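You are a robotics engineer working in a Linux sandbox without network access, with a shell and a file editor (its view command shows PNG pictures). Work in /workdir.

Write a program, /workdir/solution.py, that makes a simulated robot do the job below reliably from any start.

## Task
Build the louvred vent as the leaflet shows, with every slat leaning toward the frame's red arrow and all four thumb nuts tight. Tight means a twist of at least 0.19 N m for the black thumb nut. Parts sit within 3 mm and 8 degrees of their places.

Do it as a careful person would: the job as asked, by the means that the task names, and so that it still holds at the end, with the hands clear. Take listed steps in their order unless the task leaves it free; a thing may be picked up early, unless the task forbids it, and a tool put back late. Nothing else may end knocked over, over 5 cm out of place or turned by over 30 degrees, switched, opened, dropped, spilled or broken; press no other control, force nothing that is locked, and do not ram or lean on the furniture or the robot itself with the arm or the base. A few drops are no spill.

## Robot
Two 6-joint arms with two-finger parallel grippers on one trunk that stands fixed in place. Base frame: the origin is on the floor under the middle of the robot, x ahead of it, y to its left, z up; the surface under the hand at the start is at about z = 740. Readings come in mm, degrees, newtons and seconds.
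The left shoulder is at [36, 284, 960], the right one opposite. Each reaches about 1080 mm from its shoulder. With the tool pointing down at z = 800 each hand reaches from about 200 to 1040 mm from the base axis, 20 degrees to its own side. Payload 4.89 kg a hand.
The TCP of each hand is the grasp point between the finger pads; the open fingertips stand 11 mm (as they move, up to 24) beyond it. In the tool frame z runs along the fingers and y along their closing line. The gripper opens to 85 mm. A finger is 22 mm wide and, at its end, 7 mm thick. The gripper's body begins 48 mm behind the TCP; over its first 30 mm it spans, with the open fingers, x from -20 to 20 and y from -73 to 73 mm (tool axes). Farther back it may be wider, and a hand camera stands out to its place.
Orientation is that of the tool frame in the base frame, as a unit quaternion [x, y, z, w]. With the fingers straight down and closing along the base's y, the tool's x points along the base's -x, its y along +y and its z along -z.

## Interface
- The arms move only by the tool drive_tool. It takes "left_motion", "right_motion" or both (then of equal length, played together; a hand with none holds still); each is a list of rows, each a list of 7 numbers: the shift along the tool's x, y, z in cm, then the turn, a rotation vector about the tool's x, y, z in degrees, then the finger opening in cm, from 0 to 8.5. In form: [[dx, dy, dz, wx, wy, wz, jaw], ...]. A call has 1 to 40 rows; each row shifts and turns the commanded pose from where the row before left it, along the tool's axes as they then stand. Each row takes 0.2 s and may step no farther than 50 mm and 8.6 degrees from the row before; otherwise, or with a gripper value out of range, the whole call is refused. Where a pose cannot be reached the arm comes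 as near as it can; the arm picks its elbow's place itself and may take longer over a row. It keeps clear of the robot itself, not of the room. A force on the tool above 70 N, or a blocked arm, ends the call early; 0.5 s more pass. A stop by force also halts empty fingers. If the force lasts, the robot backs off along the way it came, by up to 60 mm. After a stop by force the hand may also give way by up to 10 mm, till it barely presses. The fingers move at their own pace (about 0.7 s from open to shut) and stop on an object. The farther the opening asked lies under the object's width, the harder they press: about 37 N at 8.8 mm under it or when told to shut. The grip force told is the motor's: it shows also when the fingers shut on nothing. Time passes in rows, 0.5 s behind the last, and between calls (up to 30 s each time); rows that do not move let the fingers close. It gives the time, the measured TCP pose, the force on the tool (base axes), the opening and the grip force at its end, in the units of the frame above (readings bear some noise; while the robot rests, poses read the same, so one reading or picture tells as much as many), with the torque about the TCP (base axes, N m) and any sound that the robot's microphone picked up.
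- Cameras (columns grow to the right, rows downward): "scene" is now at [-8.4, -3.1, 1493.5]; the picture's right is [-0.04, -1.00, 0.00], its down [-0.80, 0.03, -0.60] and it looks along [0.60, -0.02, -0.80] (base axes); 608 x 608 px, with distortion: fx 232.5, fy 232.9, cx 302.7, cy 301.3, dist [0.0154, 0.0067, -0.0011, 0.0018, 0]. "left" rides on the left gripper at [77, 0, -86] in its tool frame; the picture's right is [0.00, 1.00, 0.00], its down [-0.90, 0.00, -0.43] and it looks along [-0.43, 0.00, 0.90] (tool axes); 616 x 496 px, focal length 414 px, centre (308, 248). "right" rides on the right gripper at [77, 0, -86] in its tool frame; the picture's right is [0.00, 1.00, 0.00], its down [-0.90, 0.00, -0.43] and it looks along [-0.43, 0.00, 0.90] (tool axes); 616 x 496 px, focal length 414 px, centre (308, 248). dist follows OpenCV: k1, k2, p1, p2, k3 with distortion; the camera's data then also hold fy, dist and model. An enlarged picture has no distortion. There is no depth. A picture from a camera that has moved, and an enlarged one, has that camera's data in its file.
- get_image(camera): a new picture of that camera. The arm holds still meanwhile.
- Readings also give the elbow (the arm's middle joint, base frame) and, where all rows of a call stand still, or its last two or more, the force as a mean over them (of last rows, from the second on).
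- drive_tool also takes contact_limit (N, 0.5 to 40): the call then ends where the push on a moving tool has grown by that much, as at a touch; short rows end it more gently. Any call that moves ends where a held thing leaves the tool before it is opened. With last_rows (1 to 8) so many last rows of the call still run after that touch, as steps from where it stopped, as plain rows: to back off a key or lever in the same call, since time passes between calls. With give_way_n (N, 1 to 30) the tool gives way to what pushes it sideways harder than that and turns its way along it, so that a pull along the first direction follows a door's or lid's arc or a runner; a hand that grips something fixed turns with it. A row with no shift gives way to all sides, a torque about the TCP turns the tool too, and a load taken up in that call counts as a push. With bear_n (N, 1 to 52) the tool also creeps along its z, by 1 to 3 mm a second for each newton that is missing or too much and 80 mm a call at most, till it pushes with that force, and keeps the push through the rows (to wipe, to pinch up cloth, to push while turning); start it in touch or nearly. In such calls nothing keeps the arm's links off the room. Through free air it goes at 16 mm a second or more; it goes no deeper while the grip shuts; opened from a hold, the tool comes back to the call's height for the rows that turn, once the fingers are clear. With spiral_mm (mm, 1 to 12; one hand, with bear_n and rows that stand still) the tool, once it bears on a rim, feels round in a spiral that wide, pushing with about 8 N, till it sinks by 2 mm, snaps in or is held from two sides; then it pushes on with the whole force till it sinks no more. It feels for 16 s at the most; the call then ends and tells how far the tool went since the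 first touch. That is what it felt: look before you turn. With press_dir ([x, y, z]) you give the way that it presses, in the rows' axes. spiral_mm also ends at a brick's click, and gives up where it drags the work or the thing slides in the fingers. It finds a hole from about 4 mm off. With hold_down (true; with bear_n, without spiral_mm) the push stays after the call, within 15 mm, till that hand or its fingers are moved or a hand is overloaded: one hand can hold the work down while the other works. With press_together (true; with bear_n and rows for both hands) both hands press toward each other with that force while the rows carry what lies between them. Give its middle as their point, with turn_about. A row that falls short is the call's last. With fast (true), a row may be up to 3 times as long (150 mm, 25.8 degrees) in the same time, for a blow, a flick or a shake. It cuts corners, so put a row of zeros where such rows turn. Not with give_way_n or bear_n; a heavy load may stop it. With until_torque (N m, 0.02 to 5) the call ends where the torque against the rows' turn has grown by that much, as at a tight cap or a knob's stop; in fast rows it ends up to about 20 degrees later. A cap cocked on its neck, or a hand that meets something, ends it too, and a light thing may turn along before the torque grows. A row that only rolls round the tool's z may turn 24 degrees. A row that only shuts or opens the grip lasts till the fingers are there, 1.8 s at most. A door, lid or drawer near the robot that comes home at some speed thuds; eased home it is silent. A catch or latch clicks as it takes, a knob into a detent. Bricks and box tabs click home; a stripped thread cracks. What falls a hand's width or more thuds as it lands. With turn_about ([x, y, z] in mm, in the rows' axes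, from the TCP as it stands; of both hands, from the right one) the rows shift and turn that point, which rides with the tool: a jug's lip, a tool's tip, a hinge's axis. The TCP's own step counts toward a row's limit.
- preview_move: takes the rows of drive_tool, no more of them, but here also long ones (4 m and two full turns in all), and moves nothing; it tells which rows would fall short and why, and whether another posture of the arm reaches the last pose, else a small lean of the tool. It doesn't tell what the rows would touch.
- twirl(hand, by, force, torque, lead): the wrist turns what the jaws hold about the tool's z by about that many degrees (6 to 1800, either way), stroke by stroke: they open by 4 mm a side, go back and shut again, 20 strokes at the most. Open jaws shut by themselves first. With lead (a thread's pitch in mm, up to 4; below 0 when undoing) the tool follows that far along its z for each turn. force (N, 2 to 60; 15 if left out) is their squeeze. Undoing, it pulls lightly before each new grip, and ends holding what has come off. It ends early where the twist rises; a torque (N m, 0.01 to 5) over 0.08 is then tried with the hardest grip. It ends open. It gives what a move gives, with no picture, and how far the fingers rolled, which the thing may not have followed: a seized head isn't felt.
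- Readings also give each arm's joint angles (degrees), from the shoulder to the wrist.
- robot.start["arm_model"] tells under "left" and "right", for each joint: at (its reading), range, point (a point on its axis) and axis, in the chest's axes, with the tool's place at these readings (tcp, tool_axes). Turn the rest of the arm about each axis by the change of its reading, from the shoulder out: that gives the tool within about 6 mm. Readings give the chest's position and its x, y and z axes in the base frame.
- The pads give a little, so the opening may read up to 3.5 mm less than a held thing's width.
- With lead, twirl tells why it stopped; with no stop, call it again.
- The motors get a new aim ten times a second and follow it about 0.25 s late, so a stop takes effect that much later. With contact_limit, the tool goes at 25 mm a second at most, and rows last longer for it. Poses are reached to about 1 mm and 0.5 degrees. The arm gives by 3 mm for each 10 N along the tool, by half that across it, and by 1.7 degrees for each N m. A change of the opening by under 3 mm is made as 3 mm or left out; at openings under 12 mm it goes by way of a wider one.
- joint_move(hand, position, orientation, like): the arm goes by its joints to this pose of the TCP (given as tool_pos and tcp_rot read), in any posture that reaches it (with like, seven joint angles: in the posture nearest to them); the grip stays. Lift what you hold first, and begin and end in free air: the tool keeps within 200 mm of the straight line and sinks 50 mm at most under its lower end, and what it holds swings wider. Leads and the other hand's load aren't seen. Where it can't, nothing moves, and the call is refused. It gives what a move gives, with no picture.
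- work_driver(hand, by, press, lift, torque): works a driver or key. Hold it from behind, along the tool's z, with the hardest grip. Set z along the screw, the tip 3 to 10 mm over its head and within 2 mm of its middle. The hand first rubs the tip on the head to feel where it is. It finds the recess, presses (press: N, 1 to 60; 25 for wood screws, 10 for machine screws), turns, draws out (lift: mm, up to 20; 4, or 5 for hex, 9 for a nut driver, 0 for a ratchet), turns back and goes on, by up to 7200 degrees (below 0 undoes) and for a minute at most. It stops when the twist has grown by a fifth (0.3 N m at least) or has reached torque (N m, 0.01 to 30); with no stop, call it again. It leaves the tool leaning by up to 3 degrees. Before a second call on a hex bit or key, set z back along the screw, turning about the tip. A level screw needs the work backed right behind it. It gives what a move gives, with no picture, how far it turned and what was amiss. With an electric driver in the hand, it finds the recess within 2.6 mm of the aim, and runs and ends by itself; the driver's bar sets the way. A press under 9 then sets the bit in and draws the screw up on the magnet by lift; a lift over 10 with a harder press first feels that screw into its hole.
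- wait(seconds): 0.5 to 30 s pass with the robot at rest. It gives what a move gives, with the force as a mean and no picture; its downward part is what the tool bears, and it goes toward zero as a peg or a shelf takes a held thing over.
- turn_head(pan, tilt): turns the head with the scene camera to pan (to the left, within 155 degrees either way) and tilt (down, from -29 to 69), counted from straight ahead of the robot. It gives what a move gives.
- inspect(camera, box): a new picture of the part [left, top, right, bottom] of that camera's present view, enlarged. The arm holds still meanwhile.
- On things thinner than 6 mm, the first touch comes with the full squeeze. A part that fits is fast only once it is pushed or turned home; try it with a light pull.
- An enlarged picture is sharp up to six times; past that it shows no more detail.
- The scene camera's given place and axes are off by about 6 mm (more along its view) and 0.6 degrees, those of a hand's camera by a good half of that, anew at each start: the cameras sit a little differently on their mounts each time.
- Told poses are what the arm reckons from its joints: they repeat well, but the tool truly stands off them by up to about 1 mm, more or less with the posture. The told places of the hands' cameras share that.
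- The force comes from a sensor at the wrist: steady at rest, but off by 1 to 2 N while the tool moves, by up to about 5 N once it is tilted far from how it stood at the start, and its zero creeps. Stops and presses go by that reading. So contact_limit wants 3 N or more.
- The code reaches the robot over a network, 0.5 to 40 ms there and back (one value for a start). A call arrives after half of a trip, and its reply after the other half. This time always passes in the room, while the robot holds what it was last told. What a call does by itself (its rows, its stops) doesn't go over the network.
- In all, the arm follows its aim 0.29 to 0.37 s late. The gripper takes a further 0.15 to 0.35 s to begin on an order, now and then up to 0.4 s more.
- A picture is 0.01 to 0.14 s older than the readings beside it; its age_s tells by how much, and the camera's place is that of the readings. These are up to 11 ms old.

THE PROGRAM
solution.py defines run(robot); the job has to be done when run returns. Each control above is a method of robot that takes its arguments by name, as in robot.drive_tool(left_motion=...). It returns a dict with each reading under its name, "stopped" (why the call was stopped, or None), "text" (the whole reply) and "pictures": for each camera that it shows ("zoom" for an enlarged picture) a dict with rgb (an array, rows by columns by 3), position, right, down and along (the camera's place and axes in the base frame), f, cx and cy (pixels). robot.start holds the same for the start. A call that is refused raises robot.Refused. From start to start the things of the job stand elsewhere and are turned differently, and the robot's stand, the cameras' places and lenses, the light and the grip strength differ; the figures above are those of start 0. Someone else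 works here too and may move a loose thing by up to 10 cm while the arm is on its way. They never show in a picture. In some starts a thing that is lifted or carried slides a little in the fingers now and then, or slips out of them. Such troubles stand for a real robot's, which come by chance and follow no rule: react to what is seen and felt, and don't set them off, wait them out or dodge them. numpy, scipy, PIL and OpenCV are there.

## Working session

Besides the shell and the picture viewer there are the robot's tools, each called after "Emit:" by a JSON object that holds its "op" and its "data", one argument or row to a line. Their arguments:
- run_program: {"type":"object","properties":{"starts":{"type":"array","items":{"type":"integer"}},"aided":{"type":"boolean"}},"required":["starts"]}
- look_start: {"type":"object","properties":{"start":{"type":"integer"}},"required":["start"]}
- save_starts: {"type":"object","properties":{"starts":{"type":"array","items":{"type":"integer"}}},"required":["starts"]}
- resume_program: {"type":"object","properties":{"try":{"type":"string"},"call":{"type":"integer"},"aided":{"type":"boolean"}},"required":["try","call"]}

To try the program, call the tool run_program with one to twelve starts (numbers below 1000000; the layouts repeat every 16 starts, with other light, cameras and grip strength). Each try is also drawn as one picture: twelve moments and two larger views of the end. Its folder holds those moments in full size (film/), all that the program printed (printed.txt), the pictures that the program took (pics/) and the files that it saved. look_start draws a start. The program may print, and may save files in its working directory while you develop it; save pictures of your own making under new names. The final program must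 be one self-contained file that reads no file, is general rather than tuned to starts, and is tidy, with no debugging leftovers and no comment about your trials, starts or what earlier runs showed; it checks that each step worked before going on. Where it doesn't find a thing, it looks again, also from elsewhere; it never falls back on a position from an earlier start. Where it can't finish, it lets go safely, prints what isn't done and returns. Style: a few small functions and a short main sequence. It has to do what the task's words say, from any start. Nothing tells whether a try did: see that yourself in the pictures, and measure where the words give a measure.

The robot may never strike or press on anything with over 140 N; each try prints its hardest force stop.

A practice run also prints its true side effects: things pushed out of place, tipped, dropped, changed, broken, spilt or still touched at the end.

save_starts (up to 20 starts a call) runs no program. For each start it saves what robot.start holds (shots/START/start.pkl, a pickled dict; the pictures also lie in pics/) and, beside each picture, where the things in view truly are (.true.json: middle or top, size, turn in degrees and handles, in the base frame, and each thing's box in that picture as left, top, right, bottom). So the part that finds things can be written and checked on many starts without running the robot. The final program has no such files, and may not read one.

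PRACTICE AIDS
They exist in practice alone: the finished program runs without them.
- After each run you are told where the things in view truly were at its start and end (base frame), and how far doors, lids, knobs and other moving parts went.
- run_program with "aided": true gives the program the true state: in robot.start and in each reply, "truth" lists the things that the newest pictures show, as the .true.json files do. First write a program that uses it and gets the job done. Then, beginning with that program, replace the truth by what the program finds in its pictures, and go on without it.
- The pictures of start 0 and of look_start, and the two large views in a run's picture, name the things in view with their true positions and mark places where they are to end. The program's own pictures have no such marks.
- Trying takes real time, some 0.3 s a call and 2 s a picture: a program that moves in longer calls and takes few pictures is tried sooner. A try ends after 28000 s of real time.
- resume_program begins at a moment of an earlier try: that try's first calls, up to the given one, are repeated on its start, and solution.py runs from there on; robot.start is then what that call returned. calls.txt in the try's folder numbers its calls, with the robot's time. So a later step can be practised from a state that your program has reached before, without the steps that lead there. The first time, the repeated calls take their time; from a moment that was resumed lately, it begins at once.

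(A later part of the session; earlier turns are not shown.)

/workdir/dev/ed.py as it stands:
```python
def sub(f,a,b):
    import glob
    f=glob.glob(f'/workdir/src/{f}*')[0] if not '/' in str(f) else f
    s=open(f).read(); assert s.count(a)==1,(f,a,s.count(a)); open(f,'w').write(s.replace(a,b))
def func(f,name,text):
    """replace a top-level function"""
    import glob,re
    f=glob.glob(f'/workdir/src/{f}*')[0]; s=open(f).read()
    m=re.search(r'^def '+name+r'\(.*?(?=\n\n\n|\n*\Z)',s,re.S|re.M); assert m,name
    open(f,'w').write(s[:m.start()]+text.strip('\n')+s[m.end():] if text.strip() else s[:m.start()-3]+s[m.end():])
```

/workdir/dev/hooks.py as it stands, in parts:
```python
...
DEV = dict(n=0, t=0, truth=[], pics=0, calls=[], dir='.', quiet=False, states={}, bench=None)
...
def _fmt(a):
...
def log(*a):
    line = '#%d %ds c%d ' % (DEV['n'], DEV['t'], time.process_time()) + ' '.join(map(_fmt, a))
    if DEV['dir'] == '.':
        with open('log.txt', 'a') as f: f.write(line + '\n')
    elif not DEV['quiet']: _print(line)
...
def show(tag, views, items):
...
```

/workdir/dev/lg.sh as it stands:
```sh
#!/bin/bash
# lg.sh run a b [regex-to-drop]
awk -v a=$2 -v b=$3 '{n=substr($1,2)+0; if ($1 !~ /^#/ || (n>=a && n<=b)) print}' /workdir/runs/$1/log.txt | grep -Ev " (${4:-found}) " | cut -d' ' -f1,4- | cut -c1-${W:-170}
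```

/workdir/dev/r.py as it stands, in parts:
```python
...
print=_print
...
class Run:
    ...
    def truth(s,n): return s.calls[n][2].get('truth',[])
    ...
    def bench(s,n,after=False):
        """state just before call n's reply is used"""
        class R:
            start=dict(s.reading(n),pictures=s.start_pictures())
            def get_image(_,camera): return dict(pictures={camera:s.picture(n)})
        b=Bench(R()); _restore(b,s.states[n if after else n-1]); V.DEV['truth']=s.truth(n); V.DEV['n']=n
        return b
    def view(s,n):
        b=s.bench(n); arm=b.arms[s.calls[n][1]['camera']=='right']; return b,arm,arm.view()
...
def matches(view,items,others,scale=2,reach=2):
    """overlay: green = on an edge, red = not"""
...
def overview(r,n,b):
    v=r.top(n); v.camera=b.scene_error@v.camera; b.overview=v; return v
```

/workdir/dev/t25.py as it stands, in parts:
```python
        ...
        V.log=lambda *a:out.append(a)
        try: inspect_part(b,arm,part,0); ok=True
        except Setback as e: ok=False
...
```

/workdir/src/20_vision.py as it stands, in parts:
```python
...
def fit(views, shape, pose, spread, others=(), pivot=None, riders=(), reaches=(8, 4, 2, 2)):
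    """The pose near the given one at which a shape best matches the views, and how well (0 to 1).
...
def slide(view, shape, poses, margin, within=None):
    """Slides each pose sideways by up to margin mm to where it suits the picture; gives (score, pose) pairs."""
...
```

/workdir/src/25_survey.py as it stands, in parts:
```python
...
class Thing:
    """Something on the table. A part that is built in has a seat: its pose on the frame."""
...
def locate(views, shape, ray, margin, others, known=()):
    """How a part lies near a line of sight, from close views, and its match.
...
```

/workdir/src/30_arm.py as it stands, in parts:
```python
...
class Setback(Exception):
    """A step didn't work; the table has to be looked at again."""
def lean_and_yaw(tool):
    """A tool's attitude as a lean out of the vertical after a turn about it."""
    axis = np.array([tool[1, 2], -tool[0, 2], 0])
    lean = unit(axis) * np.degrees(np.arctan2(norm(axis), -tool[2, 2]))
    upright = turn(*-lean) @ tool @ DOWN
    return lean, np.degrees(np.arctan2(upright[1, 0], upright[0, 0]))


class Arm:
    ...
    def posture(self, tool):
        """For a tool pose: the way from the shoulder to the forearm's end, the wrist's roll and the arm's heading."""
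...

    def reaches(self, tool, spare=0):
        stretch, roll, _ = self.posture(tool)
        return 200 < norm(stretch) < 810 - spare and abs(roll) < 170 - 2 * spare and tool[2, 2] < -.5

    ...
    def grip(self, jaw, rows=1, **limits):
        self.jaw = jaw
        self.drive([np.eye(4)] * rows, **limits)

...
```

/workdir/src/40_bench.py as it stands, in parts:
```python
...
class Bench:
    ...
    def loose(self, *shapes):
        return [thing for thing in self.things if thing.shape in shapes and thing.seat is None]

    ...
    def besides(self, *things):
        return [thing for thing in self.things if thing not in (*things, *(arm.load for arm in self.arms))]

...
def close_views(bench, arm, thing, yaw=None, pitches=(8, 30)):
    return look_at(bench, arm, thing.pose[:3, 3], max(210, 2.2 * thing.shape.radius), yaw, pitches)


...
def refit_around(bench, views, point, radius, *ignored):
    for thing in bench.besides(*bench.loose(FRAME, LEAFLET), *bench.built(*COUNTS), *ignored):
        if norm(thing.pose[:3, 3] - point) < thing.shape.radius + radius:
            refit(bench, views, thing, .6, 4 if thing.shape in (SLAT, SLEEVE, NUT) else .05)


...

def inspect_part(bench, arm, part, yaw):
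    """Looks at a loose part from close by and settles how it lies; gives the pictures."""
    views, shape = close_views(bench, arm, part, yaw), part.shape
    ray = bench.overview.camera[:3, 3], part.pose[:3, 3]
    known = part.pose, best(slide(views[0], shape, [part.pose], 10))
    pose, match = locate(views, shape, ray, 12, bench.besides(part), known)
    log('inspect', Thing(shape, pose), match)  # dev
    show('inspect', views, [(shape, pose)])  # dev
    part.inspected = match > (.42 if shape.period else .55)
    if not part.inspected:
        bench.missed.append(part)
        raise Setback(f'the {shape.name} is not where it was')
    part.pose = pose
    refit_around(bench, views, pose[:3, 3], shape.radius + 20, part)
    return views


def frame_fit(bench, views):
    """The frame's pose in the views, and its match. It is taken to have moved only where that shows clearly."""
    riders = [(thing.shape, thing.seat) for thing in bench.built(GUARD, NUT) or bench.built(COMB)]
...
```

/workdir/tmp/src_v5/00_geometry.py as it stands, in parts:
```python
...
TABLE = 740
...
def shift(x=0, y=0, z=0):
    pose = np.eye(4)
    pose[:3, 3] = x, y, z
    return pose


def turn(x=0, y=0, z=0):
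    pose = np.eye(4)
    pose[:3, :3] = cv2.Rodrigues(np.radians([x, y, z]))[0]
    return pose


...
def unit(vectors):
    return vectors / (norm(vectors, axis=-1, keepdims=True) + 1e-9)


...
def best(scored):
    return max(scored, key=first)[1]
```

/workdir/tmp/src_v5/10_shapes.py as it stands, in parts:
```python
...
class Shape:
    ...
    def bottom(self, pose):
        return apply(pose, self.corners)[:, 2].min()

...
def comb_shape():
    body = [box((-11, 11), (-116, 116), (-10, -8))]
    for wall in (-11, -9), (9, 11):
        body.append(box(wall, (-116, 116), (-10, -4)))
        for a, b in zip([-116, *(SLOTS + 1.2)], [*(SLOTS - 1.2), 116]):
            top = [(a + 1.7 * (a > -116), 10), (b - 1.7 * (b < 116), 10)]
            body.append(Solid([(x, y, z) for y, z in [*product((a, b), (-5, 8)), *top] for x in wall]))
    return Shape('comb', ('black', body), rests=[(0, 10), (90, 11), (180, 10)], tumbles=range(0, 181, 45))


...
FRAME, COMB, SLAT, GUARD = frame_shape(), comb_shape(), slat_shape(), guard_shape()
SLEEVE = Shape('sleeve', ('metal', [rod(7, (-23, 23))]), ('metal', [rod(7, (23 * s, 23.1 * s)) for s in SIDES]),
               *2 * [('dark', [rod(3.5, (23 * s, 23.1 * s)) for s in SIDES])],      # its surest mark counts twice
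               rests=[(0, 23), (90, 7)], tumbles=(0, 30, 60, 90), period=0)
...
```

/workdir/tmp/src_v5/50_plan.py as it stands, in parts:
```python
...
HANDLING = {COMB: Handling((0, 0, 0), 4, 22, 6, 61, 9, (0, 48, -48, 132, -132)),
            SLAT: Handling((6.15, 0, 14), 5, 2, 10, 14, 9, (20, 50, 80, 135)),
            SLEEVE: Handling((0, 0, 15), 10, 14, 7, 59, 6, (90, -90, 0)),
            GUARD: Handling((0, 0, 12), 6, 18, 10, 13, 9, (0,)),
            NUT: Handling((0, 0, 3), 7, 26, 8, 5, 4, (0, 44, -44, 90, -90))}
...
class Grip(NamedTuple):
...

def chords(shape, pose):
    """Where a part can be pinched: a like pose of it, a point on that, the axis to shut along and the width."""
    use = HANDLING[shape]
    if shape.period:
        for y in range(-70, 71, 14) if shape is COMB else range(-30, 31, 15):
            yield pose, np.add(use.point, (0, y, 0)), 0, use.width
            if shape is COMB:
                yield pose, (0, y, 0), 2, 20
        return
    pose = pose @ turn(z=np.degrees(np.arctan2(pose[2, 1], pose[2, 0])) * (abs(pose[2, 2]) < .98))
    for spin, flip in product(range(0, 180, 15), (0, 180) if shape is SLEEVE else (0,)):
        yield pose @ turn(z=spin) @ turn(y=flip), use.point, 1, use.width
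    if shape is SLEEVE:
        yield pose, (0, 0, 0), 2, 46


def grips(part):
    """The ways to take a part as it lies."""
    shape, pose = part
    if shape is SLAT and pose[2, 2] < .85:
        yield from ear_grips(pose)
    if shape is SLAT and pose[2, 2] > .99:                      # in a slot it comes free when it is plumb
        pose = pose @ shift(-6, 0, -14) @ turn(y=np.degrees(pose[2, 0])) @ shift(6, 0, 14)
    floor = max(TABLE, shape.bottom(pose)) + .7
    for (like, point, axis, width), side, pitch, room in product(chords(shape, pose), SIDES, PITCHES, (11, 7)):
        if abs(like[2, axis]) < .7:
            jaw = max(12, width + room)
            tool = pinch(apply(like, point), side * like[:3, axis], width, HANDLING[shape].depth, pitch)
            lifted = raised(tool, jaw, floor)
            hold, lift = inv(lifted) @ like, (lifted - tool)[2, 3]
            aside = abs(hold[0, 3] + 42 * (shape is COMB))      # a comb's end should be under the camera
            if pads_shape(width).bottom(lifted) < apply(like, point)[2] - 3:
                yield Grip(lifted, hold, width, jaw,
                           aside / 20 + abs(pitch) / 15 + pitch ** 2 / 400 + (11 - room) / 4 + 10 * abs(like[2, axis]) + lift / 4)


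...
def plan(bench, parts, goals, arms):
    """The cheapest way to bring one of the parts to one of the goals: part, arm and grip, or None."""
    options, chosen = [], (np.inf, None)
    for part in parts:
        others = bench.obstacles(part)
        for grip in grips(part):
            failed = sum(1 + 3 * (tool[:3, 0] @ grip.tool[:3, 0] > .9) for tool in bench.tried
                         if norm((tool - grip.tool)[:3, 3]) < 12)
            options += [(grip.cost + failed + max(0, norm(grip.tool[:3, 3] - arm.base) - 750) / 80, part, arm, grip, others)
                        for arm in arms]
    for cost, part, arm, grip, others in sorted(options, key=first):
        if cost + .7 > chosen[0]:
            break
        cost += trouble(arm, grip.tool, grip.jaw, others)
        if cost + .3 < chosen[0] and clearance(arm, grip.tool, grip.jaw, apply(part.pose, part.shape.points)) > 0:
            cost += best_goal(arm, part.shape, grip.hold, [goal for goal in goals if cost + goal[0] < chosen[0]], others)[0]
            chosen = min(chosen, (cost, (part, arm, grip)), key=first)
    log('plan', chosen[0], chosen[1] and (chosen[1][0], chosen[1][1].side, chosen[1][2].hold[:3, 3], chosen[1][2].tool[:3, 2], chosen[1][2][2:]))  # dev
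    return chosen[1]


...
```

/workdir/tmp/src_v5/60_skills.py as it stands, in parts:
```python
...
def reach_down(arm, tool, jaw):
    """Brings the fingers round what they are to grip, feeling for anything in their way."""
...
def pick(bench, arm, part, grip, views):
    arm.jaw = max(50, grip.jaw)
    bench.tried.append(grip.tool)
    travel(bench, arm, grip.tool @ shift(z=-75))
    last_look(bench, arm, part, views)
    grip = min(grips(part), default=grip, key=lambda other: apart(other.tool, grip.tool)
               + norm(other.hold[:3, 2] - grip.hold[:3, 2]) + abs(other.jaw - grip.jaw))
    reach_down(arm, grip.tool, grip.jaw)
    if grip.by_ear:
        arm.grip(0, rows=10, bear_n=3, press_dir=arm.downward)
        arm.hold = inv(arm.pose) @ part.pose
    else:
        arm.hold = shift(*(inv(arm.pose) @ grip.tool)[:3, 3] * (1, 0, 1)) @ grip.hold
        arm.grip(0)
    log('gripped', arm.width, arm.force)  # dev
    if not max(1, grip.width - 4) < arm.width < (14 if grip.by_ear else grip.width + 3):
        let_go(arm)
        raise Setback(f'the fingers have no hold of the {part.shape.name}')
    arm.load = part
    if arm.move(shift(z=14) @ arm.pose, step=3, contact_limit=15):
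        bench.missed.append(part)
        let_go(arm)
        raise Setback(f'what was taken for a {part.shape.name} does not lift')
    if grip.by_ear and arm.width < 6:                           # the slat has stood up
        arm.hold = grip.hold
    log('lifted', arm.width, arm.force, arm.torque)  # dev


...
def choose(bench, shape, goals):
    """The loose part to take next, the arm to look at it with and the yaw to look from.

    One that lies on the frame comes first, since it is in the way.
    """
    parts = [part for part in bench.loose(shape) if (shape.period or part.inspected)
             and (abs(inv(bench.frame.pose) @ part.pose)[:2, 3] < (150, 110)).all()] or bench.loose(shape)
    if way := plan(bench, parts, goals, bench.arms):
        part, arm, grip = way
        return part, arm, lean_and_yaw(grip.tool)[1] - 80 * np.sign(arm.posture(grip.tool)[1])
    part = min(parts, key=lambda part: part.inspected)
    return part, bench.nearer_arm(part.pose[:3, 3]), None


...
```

```bash
cd /workdir/dev && export OMP_NUM_THREADS=1 && cat > t34.py <<'E'
from r import *
r=Run('023_start301'); b,arm,v=r.view(107); v0=r.view(105)[2]; part=b.loose(COMB)[0]; others=b.besides(part); V.DEV['truth']=r.truth(107)
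for n in range(103,109): print(n,r.calls[n][0],r.calls[n][2].get('left_tool_pos'),r.calls[n][2].get('left_tcp_rot'),r.calls[n][2].get('time_s'))
print([t for t in r.truth(107) if 'comb' in t['name']])
ims=[]
for x in v0,v:
  res=[]
  for dz,p in product((0,4),(-3,0,3)):
    res.append(fit([x],COMB,shift(640,206,751+dz)@turn(z=-3)@turn(x=p),(8,8,10,12,12,8),others,reaches=(6,3,2))[::-1])
  m,pose=max(res,key=first); print(V._fmt(Thing(COMB,pose)),'%.2f'%m)
  for th in others:
    if th.shape in (SLAT,FRAME) and norm(th.pose[:2,3]-(640,206))<210:
      p2,m=fit([x],*th,(3,3,.1,.1,.1,1),b.besides(th)); print('    ',V._fmt(Thing(th.shape,p2)),'%.2f'%m)
  ims.append(np.array(matches(x,[(COMB,pose)],others,scale=3)[0])[420:870,260:1560])
Image.fromarray(np.vstack(ims)).save('/workdir/tmp/a31.png')
E
python t34.py
```

```text
103 inspect None None None
104 drive_tool [660.0, 209.2, 901.7] [-0.08, 0.99, -0.007, -0.117] 156.9
105 get_image None None None
106 drive_tool [604.0, 200.1, 898.7] [-0.081, 0.994, 0.006, 0.073] 158.6
107 get_image None None None
108 drive_tool [479.4, 579.5, 1059.3] [0.0, 1.0, -0.002, 0.0] 166.5
[{'name': 'slotted comb', 'centre': [654.0, 20.0, 752.0], 'size': [232.0, 22.0, 20.0], 'yaw': -95.0, 'tilt': 0, 'foot_top_z': [742.0, 762.0]}, {'name': 'slotted comb', 'centre': [640.0, 206.0, 755.0], 'size': [232.0, 22.0, 20.0], 'yaw': -93.0, 'tilt': 3, 'foot_top_z': [740.0, 771.0]}]
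comb [640.6 204.9 748. ] yaw -2.6 tilt -10.0 pitch 0.0 (true [-0.6  1.1  7. ] y-93 t3) 0.43
     frame [712.2  14.7 740. ] yaw -94.6 tilt -0.0 pitch 0.0 (true [-0.2  0.3  0. ] y-95 t0) 0.79
     slat [611.5 311.7 743.8] yaw -179.0 tilt 64.7 pitch 0.1 (true [-0.5  0.3  0.2] y-179 t66) 0.84
     slat [725.1 395.8 768.9] yaw 90.0 tilt 2.6 pitch 0.1 (true [-0.1  1.2  0.1] y90 t3) 0.77
     slat [724.9 202.6 769.1] yaw -90.1 tilt 2.0 pitch 0.1 (true [ 0.1  0.4 -0.1] y-90 t3) 0.73
     slat [725.7 233.8 769. ] yaw -90.1 tilt -4.6 pitch 0.0 (true [ 6.3 -0.8 -0. ] y-90 t3) 0.38
     slat [724.9 322.4 769.1] yaw -90.2 tilt 2.6 pitch 0.1 (true [ 0.1  0.6 -0.1] y-90 t3) 0.63
comb [639.8 205.4 751.6] yaw -3.2 tilt 6.6 pitch -2.8 (true [0.2 0.6 3.4] y-93 t3) 0.58
     frame [712.1  15.2 740. ] yaw -94.6 tilt -0.0 pitch 0.0 (true [-0.1 -0.2  0. ] y-95 t0) 0.82
     slat [611.4 312.1 743.8] yaw -179.1 tilt 64.7 pitch 0.1 (true [-0.4 -0.1  0.2] y-179 t66) 0.90
     slat [725.2 395.8 768.9] yaw 90.0 tilt 2.6 pitch 0.1 (true [-0.2  1.2  0.1] y90 t3) 0.81
     slat [725.  202.8 769.1] yaw -90.3 tilt 2.0 pitch 0.1 (true [ 0.   0.2 -0.1] y-90 t3) 0.77
     slat [724.1 234.  769. ] yaw -90.2 tilt -4.6 pitch 0.0 (true [ 7.9 -1.   0. ] y-90 t3) 0.55
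     slat [725.2 322.6 769.1] yaw -90.3 tilt 2.6 pitch 0.1 (true [-0.2  0.4 -0.1] y-90 t3) 0.68
```

View /workdir/tmp/a31.png

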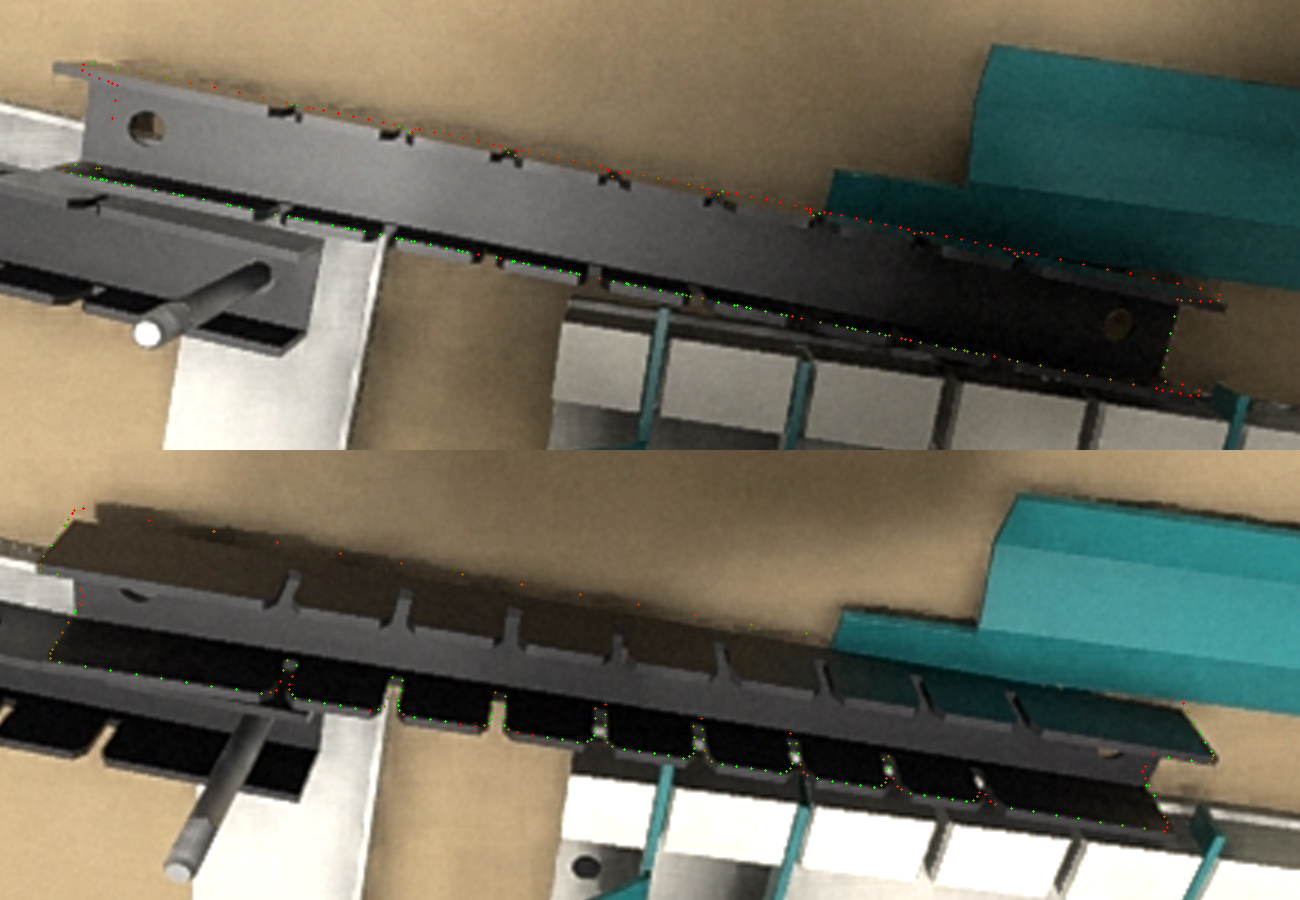

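```bash
cd /workdir/dev && export OMP_NUM_THREADS=1 && cat > e.py <<'E'
from ed import *
sub('10','tumbles=range(0, 181, 45))','tumbles=(0, 45, 90))')
func('40','inspect_part','''
def inspect_part(bench, arm, part, yaw):
    """Looks at a loose part from close by, from a second side if need be, to settle how it lies; gives the pictures."""
    shape, ray = part.shape, (bench.overview.camera[:3, 3], part.pose[:3, 3])
    for _ in range(2):
        views = close_views(bench, arm, part, yaw)
        known = part.pose, best(slide(views[0], shape, [part.pose], 10))
        pose, match = locate(views, shape, ray, 12, bench.besides(part), known)
        log('inspect', Thing(shape, pose), match)  # dev
        show('inspect', views, [(shape, pose)])  # dev
        if match > (.42 if shape.period else .55):
            part.pose, part.inspected = pose, True
            refit_around(bench, views, pose[:3, 3], shape.radius + 20, part)
            return views
        yaw = arm.side_yaw(arm.pose)
    part.inspected = False
    bench.missed.append(part)
    raise Setback(f'the {shape.name} is not where it was')
''')
sub('30','''    def reaches(self''','''    def side_yaw(self, tool):
        """A yaw about square to that of a tool pose, on the side to which the wrist can roll."""
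        return lean_and_yaw(tool)[1] - 80 * np.sign(self.posture(tool)[1])

    def reaches(self''')
sub('60','lean_and_yaw(grip.tool)[1] - 80 * np.sign(arm.posture(grip.tool)[1])','arm.side_yaw(grip.tool)')
func('50','chords','''
def chords(shape, pose):
    """Where a part can be pinched: a like pose of it, a point on that, the line to shut along and the width."""
    use = HANDLING[shape]
    if shape.period:
        for y in range(-70, 71, 14) if shape is COMB else range(-30, 31, 15):
            yield pose, np.add(use.point, (0, y, 0)), pose[:3, 0], use.width
            if shape is COMB:
                yield pose, (0, y, 0), pose[:3, 2], 20
            if shape is SLAT and shape.bottom(pose) > TABLE + 1.5:
                yield pose, (0, y, 0), pose[:3, :3] @ unit(np.array([6.15, 0, 19.8])), 42
        return
    pose = pose @ turn(z=np.degrees(np.arctan2(pose[2, 1], pose[2, 0])) * (abs(pose[2, 2]) < .98))
    for spin, flip in product(range(0, 180, 15), (0, 180) if shape is SLEEVE else (0,)):
        like = pose @ turn(z=spin) @ turn(y=flip)
        yield like, use.point, like[:3, 1], use.width
    if shape is SLEEVE:
        yield pose, (0, 0, 0), pose[:3, 2], 46
''')
sub('50','for (like, point, axis, width), side','for (like, point, across, width), side')
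sub('50','if abs(like[2, axis]) < .7:','if abs(across[2]) < .7:')
sub('50','side * like[:3, axis]','side * across')
sub('50','''                yield Grip(lifted, hold, width, jaw,
                           aside / 20 + abs(pitch) / 15 + pitch ** 2 / 400 + (11 - room) / 4 + 10 * abs(like[2, axis]) + lift / 4)
''','''                slant = abs(pitch) / 15 + pitch ** 2 / 400 + 10 * abs(across[2])
                yield Grip(lifted, hold, width, jaw, aside / 20 + slant + (11 - room + lift) / 4)
''')
sub('50','1 + 3 * (tool[:3, 0] @ grip.tool[:3, 0] > .9) for','15 + 25 * (abs(tool[:3, 0] @ grip.tool[:3, 0]) > .9) for')
sub('60','''    bench.tried.append(grip.tool)
''','')
sub('60','''    reach_down(arm, grip.tool, grip.jaw)
''','''    bench.tried.append(grip.tool)
    reach_down(arm, grip.tool, grip.jaw)
''')
sub('60','''    if grip.by_ear and arm.width < 6: ''','''    bench.tried.pop()
    if grip.by_ear and arm.width < 6: ''')
E
python e.py; cat t24.py; python t24.py 023_start400:331 023_start400:310 023_start400:289 023_start400:233;  W=150 ./lg.sh 023_start404 100 2000 'found|overview|survey|stopped|frame|calibrated|=====|last look|hold|lowered|lifted' | grep -v "not where it was" | grep -Ev "plan .*tilt -?[0-9]\.[0-9] pitch" | grep -Ev "inspect.* 0\.[0-3][0-9]$" | head -70
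```

```text
from r import *
for a in sys.argv[1:]:
    s,n=a.split(':'); n=int(n); r=Run(s); b=r.bench(n,True); overview(r,n,b)
    shape,seat=empty_seats(b)[0]; print('==',a,shape.name)
    for p in b.loose(shape): log(p)
    t=time.process_time()
    seats=[(0,p) for p in likenesses(shape,b.frame.pose@seat)]; fs=free_spots(b,shape); t1=time.process_time()
    for arm in b.arms:
        if arm.load:
            c,g=best_goal(arm,shape,arm.hold,fs,b.obstacles()); log('held',arm.hold[:3,3],c,g is not None and Thing(shape,g))
    for p in b.loose(shape):
        t2=time.process_time(); w=plan(b,[p],seats+fs,b.arms); print('   %.1fs'%(time.process_time()-t2))
        if w:
            c,g=best_goal(w[1],shape,w[2].hold,seats+fs,b.obstacles(p)); log('   goal',c,Thing(shape,g),tool_for(shape,g,w[2].hold)[:3,2])
    print('free spots %.1fs'%(t1-t))
== 023_start400:331 slat
#331 0s c2 slat [740.   76.6 742.4] yaw 101.7 tilt 44.9 pitch -0.0 m0.86 (true [-8.  -3.6  9.6] y102 t41)
#331 0s c2 slat [732.2  72.7 752.2] yaw 101.6 tilt 40.7 pitch -0.1 (true [-0.2  0.3 -0.2] y102 t41)
#331 0s c2 slat [746.9  15.8 747. ] yaw -89.0 tilt 72.9 pitch -0.1 m0.78 (true [0.1 0.2 0. ] y-89 t73)
#331 0s c3 plan 15.16 [slat [740.   76.6 742.4] yaw 101.7 tilt 44.9 pitch -0.0 m0.86 (true [-8.  -3.6  9.6] y102 t41) left [60.    6.15 10.11] [ 0.  0. -1.] [2 16 4.00 True]]
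   1.0s
#331 0s c3    goal 0.88 slat [745.  -80.4 768.1] yaw -92.8 tilt -0.0 pitch -0.0 (true [ 1.  20.4 -0.1] y-92 t2) [-0. -0. -1.]
#331 0s c4 plan 12.51 [slat [732.2  72.7 752.2] yaw 101.6 tilt 40.7 pitch -0.1 (true [-0.2  0.3 -0.2] y102 t41) left [64.    6.15 10.11] [ 0.  0. -1.] [2 20 3.00 True]]
   1.0s
#331 0s c4    goal 1.04 slat [745.  -80.4 768.1] yaw -92.8 tilt -0.0 pitch -0.0 (true [ 1.  20.4 -0.1] y-92 t2) [-0. -0. -1.]
#331 0s c9 plan 49.51 [slat [746.9  15.8 747. ] yaw -89.0 tilt 72.9 pitch -0.1 m0.78 (true [0.1 0.2 0. ] y-89 t73) left [ 0.   -0.   17.23] [-0.  0. -1.] [42 53 0.03 False]]
   4.4s
#331 0s c9    goal 44.52 slat [570.    0.  745.6] yaw 0.0 tilt 80.0 pitch 0.0 [-0.13  0.   -0.99]
free spots 0.4s
== 023_start400:310 slat
#310 0s c10 slat [742.3  74.1 743.4] yaw 101.7 tilt 42.7 pitch -0.0 m0.86 (true [-10.3  -1.1   8.6] y102 t41)
#310 0s c10 slat [732.   72.9 752.6] yaw 101.7 tilt 40.9 pitch -0.1 (true [-0.   0.1 -0.6] y102 t41)
#310 0s c10 slat [747.   11.6 748.1] yaw -86.1 tilt 77.9 pitch -0.2 m0.87 (true [ 0.  -0.6 -1.1] y-86 t78)
#310 0s c11 plan 11.02 [slat [742.3  74.1 743.4] yaw 101.7 tilt 42.7 pitch -0.0 m0.86 (true [-10.3  -1.1   8.6] y102 t41) left [60.    6.15 10.11] [ 0.  0. -1.] [2 16 4.00 True]]
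   0.5s
#310 0s c11    goal 0.88 slat [745.  -80.4 768.1] yaw -92.8 tilt -0.0 pitch -0.0 (true [ 1.  20.4 -0.1] y-92 t2) [-0. -0. -1.]
#310 0s c11 plan 11.65 [slat [732.   72.9 752.6] yaw 101.7 tilt 40.9 pitch -0.1 (true [-0.   0.1 -0.6] y102 t41) left [68.    6.15 10.11] [ 0.  0. -1.] [2 16 6.00 True]]
   0.7s
#310 0s c11    goal 1.04 slat [745.  -80.4 768.1] yaw -92.8 tilt -0.0 pitch -0.0 (true [ 1.  20.4 -0.1] y-92 t2) [-0. -0. -1.]
#310 0s c14 plan 58.35 [slat [747.   11.6 748.1] yaw -86.1 tilt 77.9 pitch -0.2 m0.87 (true [ 0.  -0.6 -1.1] y-86 t78) left [27.99 -0.35 28.68] [-0.26  0.07 -0.96] [42 49 5.84 False]]
   2.8s
#310 0s c14    goal 45.84 slat [570.    0.  745.6] yaw 0.0 tilt 80.0 pitch 0.0 [-0.12 -0.26 -0.96]
free spots 0.4s
== 023_start400:289 slat
#289 0s c15 slat [742.3  74.1 743.4] yaw 101.7 tilt 42.7 pitch -0.0 m0.86 (true [-10.3  -1.1   8.6] y102 t41)
#289 0s c15 slat [732.3  73.2 752.4] yaw 101.8 tilt 40.9 pitch -0.2 (true [-0.3 -0.2 -0.4] y102 t41)
#289 0s c15 slat [746.9  11.  752.5] yaw -83.8 tilt 69.8 pitch -7.1 (true [ 0.1  0.  -0.5] y-104 t71)
#289 0s c15 plan 10.77 [slat [742.3  74.1 743.4] yaw 101.7 tilt 42.7 pitch -0.0 m0.86 (true [-10.3  -1.1   8.6] y102 t41) left [60.    6.15 10.11] [ 0.  0. -1.] [2 20 2.00 True]]
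   0.4s
#289 0s c15    goal 0.88 slat [745.  -80.4 768.1] yaw -92.8 tilt -0.0 pitch -0.0 (true [ 0.  20.4 -0.1] y-93 t3) [-0. -0. -1.]
#289 0s c16 plan 11.58 [slat [732.3  73.2 752.4] yaw 101.8 tilt 40.9 pitch -0.2 (true [-0.3 -0.2 -0.4] y102 t41) left [68.    6.15 10.11] [ 0.  0. -1.] [2 16 6.00 True]]
   0.6s
#289 0s c16    goal 1.04 slat [745.  -80.4 768.1] yaw -92.8 tilt -0.0 pitch -0.0 (true [ 0.  20.4 -0.1] y-93 t3) [-0. -0. -1.]
#289 0s c19 plan 43.44 [slat [746.9  11.  752.5] yaw -83.8 tilt 69.8 pitch -7.1 (true [ 0.1  0.  -0.5] y-104 t71) left [65.59  6.15 37.98] [ 0.4   0.04 -0.91] [2 20 12.00 True]]
   2.5s
#289 0s c19    goal 3.94 slat [745.  -80.4 768.1] yaw -92.8 tilt -0.0 pitch -0.0 (true [ 0.  20.4 -0.1] y-93 t3) [ 0.41 -0.02 -0.91]
free spots 0.3s
== 023_start400:233 slat
#233 0s c19 slat [913.6 298.6 743.4] yaw 2.8 tilt 65.8 pitch 0.1 m0.93 (true [-0.6  0.4  0.6] y3 t66)
#233 0s c19 slat [886.1  59.4 744.4] yaw -11.6 tilt 66.0 pitch 0.2 m0.88 (true [ 0.9  0.6 -0.4] y-12 t66)
#233 0s c19 slat [742.3  74.1 743.4] yaw 101.6 tilt 42.7 pitch -0.0 m0.86 (true [-10.3  -1.1   8.6] y102 t41)
#233 0s c19 slat [733.3  73.1 751.9] yaw 101.7 tilt 41.1 pitch -0.2 (true [-1.3 -0.1  0.1] y102 t41)
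#233 0s c20 plan 4.25 [slat [913.6 298.6 743.4] yaw 2.8 tilt 65.8 pitch 0.1 m0.93 (true [-0.6  0.4  0.6] y3 t66) left [60.   -6.15 10.11] [ 0.  0. -1.] [2 20 2.00 True]]
   0.1s
#233 0s c20    goal 0.89 slat [745.9 -59.6 768.1] yaw -92.8 tilt -0.0 pitch 0.0 (true [ 1.1 20.6 -0.1] y-93 t3) [ 0. -0. -1.]
#233 0s c20 plan 4.71 [slat [886.1  59.4 744.4] yaw -11.6 tilt 66.0 pitch 0.2 m0.88 (true [ 0.9  0.6 -0.4] y-12 t66) left [60.   -6.15 10.11] [ 0.  0. -1.] [2 20 2.00 True]]
   0.1s
#233 0s c20    goal 0.89 slat [745.9 -59.6 768.1] yaw -92.8 tilt -0.0 pitch 0.0 (true [ 1.1 20.6 -0.1] y-93 t3) [ 0. -0. -1.]
#233 0s c20 plan 10.99 [slat [742.3  74.1 743.4] yaw 101.6 tilt 42.7 pitch -0.0 m0.86 (true [-10.3  -1.1   8.6] y102 t41) left [60.    6.15 10.11] [ 0.  0. -1.] [2 16 4.00 True]]
   0.4s
#233 0s c20    goal 0.88 slat [745.9 -59.6 768.1] yaw -92.8 tilt -0.0 pitch 0.0 (true [ 1.1 20.6 -0.1] y-93 t3) [ 0. -0. -1.]
#233 0s c21 plan 12.11 [slat [733.3  73.1 751.9] yaw 101.7 tilt 41.1 pitch -0.2 (true [-1.3 -0.1  0.1] y102 t41) left [68.    6.15 10.11] [ 0.  0. -1.] [2 16 6.00 True]]
   0.8s
#233 0s c21    goal 1.04 slat [745.9 -59.6 768.1] yaw -92.8 tilt -0.0 pitch 0.0 (true [ 1.1 20.6 -0.1] y-93 t3) [ 0. -0. -1.]
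free spots 0.3s
#104 lowered, short by -0.89 [-2.   1.6  7.1] [0.06 0.12 0.03]
#110 seat [-0.21 -0.57 -1.09] [ 0.06  0.24 -0.17] 0.86 comb [543.6 -16.9 751. ] yaw 171.1 tilt 0.2 pitch 0.1 (true [ 0.4 -0.1  1. ] y-99 t0)
#224 plan 2.88 [slat [677.  342.9 744.3] yaw 6.9 tilt 64.9 pitch 0.1 m0.94 (true [ 1.   0.1 -0.3] y7 t66) left [60.    6.15 10.11] [ 0.  0. -1.] [2 20
#228 inspect slat [677.7 343.4 743.9] yaw 6.8 tilt 64.9 pitch -0.1 (true [ 0.3 -0.4  0.1] y7 t66) 0.89
#228 plan 2.88 [slat [677.7 343.4 743.9] yaw 6.8 tilt 64.9 pitch -0.1 m0.94 (true [ 0.3 -0.4  0.1] y7 t66) left [60.    6.15 10.11] [ 0.  0. -1.] [2 2
#233 at grip [ 0.25 -0.12 -0.06] [0.3 0.6 0.2]
#234 gripped 2.0 [-0.3  0.9  2.7]
#236 FORCED DROP slat 12 23 [175.15   2.78 110.11]
#238 PRINT Looking again: the slat has slipped out
#244 look for slat [645.3 160.6 746.1] yaw 34.0 tilt 79.9 pitch 0.0 (true [ 0.7 -0.6 -0.1] y34 t82) 0.89
#261 plan 2.88 [slat [786.9 465.4 743.6] yaw -147.5 tilt 65.8 pitch -0.0 m0.91 (true [1.1 0.6 0.4] y-148 t66) left [60.    6.15 10.11] [ 0.  0. -1.] [
#265 inspect slat [788.  466.  743.8] yaw -147.4 tilt 65.5 pitch -0.1 (true [-0.  -0.   0.2] y-148 t66) 0.91
#265 plan 2.88 [slat [788.  466.  743.8] yaw -147.4 tilt 65.5 pitch -0.1 m0.91 (true [-0.  -0.   0.2] y-148 t66) left [60.    6.15 10.11] [ 0.  0. -1.
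#270 at grip [ 0.52  0.06 -0.06] [0.4 0.2 0.6]
#271 gripped 2.0 [0.2 0.4 2.1]
#278 lowered, short by -0.95 [-1.4  1.8  7.7] [-0.07 -0.09  0.02]
#284 seat [0.67 0.26 0.94] [-0.09  2.69 -0.4 ] 0.77 slat [590.3 -92.2 769. ] yaw 80.9 tilt 2.7 pitch -0.1 (true [ 0.7  0.2 -1. ] y81 t3)
#284 plan 2.88 [slat [645.9 160.5 746.1] yaw 33.9 tilt 79.9 pitch 0.0 (true [ 0.1 -0.5 -0.1] y34 t82) left [60.   -6.15 10.11] [ 0.  0. -1.] [2 20 2.0
#288 inspect slat [645.6 160.3 746.5] yaw 33.9 tilt 81.2 pitch -0.0 (true [ 0.4 -0.3 -0.5] y34 t82) 0.90
#288 plan 2.88 [slat [645.6 160.3 746.5] yaw 33.9 tilt 81.2 pitch -0.0 (true [ 0.4 -0.3 -0.5] y34 t82) left [60.   -6.15 10.11] [ 0.  0. -1.] [2 20 2.
#293 at grip [ 0.24 -0.2  -0.82] [0.2 0.  0.3]
#294 gripped 0.0 [0.2 0.1 1.2]
#305 plan 3.93 [slat [793.1  67.6 743.4] yaw 134.6 tilt 65.1 pitch 0.4 m0.91 (true [-0.1 -0.6  0.6] y135 t66) left [60.   -6.15 10.11] [ 0.  0. -1.] [
#309 inspect slat [793.4  67.3 743.8] yaw 134.9 tilt 65.5 pitch 0.0 (true [-0.4 -0.3  0.2] y135 t66) 0.91
#309 plan 3.94 [slat [793.4  67.3 743.8] yaw 134.9 tilt 65.5 pitch 0.0 m0.91 (true [-0.4 -0.3  0.2] y135 t66) left [60.   -6.15 10.11] [ 0.  0. -1.] [
#314 at grip [-0.23  0.01  0.74] [0.3 0.7 0.7]
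#315 gripped 2.0 [0.4 1.  2.7]
#317 FORCED DROP slat 13 17 [-15.82 -36.84 108.81]
#319 PRINT Looking again: the slat has slipped out
#325 look for slat [619.9 -26.  764.1] yaw 77.0 tilt 65.8 pitch -0.5 (true [ 0.1 -0.  -0.1] y74 t68) 0.85
#334 plan 5.47 [slat [620.7 -25.9 764.1] yaw 77.1 tilt 65.8 pitch -0.5 (true [-0.7 -0.1 -0.1] y74 t68) right [68.    6.15 10.11] [ 0.  0. -1.] [2 20 4
#338 inspect slat [620.1 -25.9 765.5] yaw 77.1 tilt 66.9 pitch -1.1 (true [-0.1 -0.1 -1.5] y74 t68) 0.84
#338 plan 4.75 [slat [620.1 -25.9 765.5] yaw 77.1 tilt 66.9 pitch -1.1 (true [-0.1 -0.1 -1.5] y74 t68) right [64.    6.15 10.11] [ 0.  0. -1.] [2 20 3
#343 at grip [-0.04  0.49  0.18] [0.  0.7 0. ]
#344 gripped 2.0 [-1.3  0.6  2.5]
#350 lowered, short by -0.53 [-1.4 -0.9  7.8] [-0.05  0.05  0.  ]
#356 seat [0.73 0.47 0.94] [-0.29  2.27 -0.32] 0.80 slat [593.6 -71.2 769. ] yaw 81.0 tilt 2.3 pitch -0.3 (true [-0.6  0.2 -1. ] y81 t3)
#356 plan 5.04 [slat [641.6 157.4 743.4] yaw 37.7 tilt 81.2 pitch -0.4 m0.92 (true [-2.6 -0.4  2.6] y38 t82) left [68.   -6.15 10.11] [ 0.  0. -1.] [2
#361 inspect slat [639.3 156.8 746.1] yaw 38.1 tilt 81.2 pitch 0.1 (true [-0.3  0.2 -0.1] y38 t82) 0.85
#361 plan 4.04 [slat [639.3 156.8 746.1] yaw 38.1 tilt 81.2 pitch 0.1 m0.92 (true [-0.3  0.2 -0.1] y38 t82) left [64.   -6.15 10.11] [ 0.  0. -1.] [2 
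#366 at grip [0.16 0.34 0.33] [-0.1  0.9  0.6]
#367 gripped 13.3 [-0.3  0.7  3.3]
#368 set down slat [810.   40.  745.6] yaw -45.0 tilt 80.0 pitch 0.0 [-0. -0. -1.]
#369 FORCED DROP slat 11 19 [ 119.17 -123.63   96.34]
#371 PRINT Looking again: the slat has slipped out
#377 look for slat [719.9  80.3 751.1] yaw -18.6 tilt 85.9 pitch 4.7 (true [ 0.1 -0.3 -0.1] y71 t90) 0.79
#386 plan 10.70 [slat [721.5  80.  751.2] yaw -18.9 tilt 85.9 pitch 4.7 (true [-1.5 -0.  -0.2] y71 t90) left [68.   -6.15 10.11] [ 0.  0. -1.] [2 20 4
#390 inspect slat [720.2  80.2 751.7] yaw -18.8 tilt 89.8 pitch 5.5 (true [-0.2 -0.2 -0.7] y71 t90) 0.83
#390 plan 9.77 [slat [720.2  80.2 751.7] yaw -18.8 tilt 89.8 pitch 5.5 (true [-0.2 -0.2 -0.7] y71 t90) left [68.   -6.15 10.11] [ 0.  0. -1.] [2 16 6.
#394 at grip [ -0.27  -0.03 -27.33] [-0.1  0.3  1.3]
#395 PRINT Looking again: the fingers met something on their way down
#404 plan 13.20 [slat [719.7  80.4 751.9] yaw -18.9 tilt 89.6 pitch 5.6 (true [ 0.3 -0.4 -0.9] y71 t90) left [68.    6.15 10.11] [ 0.  0. -1.] [2 20 4
#408 inspect slat [720.1  80.4 752.1] yaw -18.7 tilt 90.0 pitch 5.8 (true [-0.1 -0.4 -1.1] y71 t90) 0.84
#408 plan 12.55 [slat [720.1  80.4 752.1] yaw -18.7 tilt 90.0 pitch 5.8 (true [-0.1 -0.4 -1.1] y71 t90) left [68.   -6.15 10.11] [ 0.  0. -1.] [2 16 6
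#412 at grip [  0.72  -0.01 -27.07] [-1.   0.8  2.1]
#413 PRINT Looking again: the fingers met something on their way down
#422 plan 13.26 [slat [719.7  80.3 751.9] yaw -18.8 tilt 89.9 pitch 5.7 (true [ 0.3 -0.3 -0.9] y71 t90) left [68.    6.15 10.11] [ 0.  0. -1.] [2 20 4
#426 inspect slat [720.3  80.5 751.6] yaw -18.8 tilt 89.8 pitch 5.6 (true [-0.3 -0.5 -0.6] y71 t90) 0.84
#426 plan 14.30 [slat [720.3  80.5 751.6] yaw -18.8 tilt 89.8 pitch 5.6 (true [-0.3 -0.5 -0.6] y71 t90) left [68.    6.15 10.11] [ 0.  0. -1.] [2 20 4
#431 at grip [ 0.15 -0.29 -0.01] [-0.4  0.4  0.5]
#432 gripped 16.8 [-2.7  1.5  0.8]
#443 plan 14.97 [slat [717.6  81.7 751.9] yaw -18.4 tilt 89.8 pitch 5.6 (true [ 0.4  0.3 -0.9] y74 t90) left [60.    6.15 10.11] [ 0.  0. -1.] [2 20 2
#447 inspect slat [717.5  82.  751.8] yaw -16.0 tilt 89.8 pitch 5.7 (true [ 0.5 -0.  -0.8] y74 t90) 0.86
#447 plan 16.60 [slat [717.5  82.  751.8] yaw -16.0 tilt 89.8 pitch 5.7 (true [ 0.5 -0.  -0.8] y74 t90) left [68.    6.15 10.11] [ 0.  0. -1.] [2 20 4
#452 at grip [-0.19  0.28  0.91] [0.1 0.2 0.2]
#453 gripped 15.9 [-3.1  0.9  2.1]
#468 inspect slat [714.4  83.3 751.4] yaw -13.2 tilt 89.6 pitch 5.1 (true [-0.4 -0.3 -0.4] y77 t90) 0.85
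#468 plan 16.27 [slat [714.4  83.3 751.4] yaw -13.2 tilt 89.6 pitch 5.1 m0.52 (true [-0.4 -0.3 -0.4] y77 t90) left [-68.    -6.15  10.11] [ 0.  0. -1.
#473 at grip [-0.01  0.36  0.44] [ 0.5  0.3 -0.2]
#474 gripped 15.1 [0.9 0.9 2.2]
```

```bash
cd /workdir && ls runs/023_start404 | grep -E "v04[2-7]" | tr '\n' ' '; python - <<'E'
import cv2,numpy as np,glob
d='/workdir/runs/023_start404/'
a=cv2.imread(d+'v0426_inspect.jpg'); L=[f for f in sorted(glob.glob(d+'v04*_last.jpg'))]
b=np.hstack([cv2.imread(f) for f in L[:2]]); print(L[:2]); cv2.imwrite('/workdir/tmp/a31.png',np.vstack([a,b]))
E
```

```text
v0422_survey.jpg v0426_inspect.jpg v0428_last.jpg v0443_survey.jpg v0447_inspect.jpg v0449_last.jpg v0464_survey.jpg v0468_inspect.jpg v0470_last.jpg ['/workdir/runs/023_start404/v0410_last.jpg', '/workdir/runs/023_start404/v0428_last.jpg']
```

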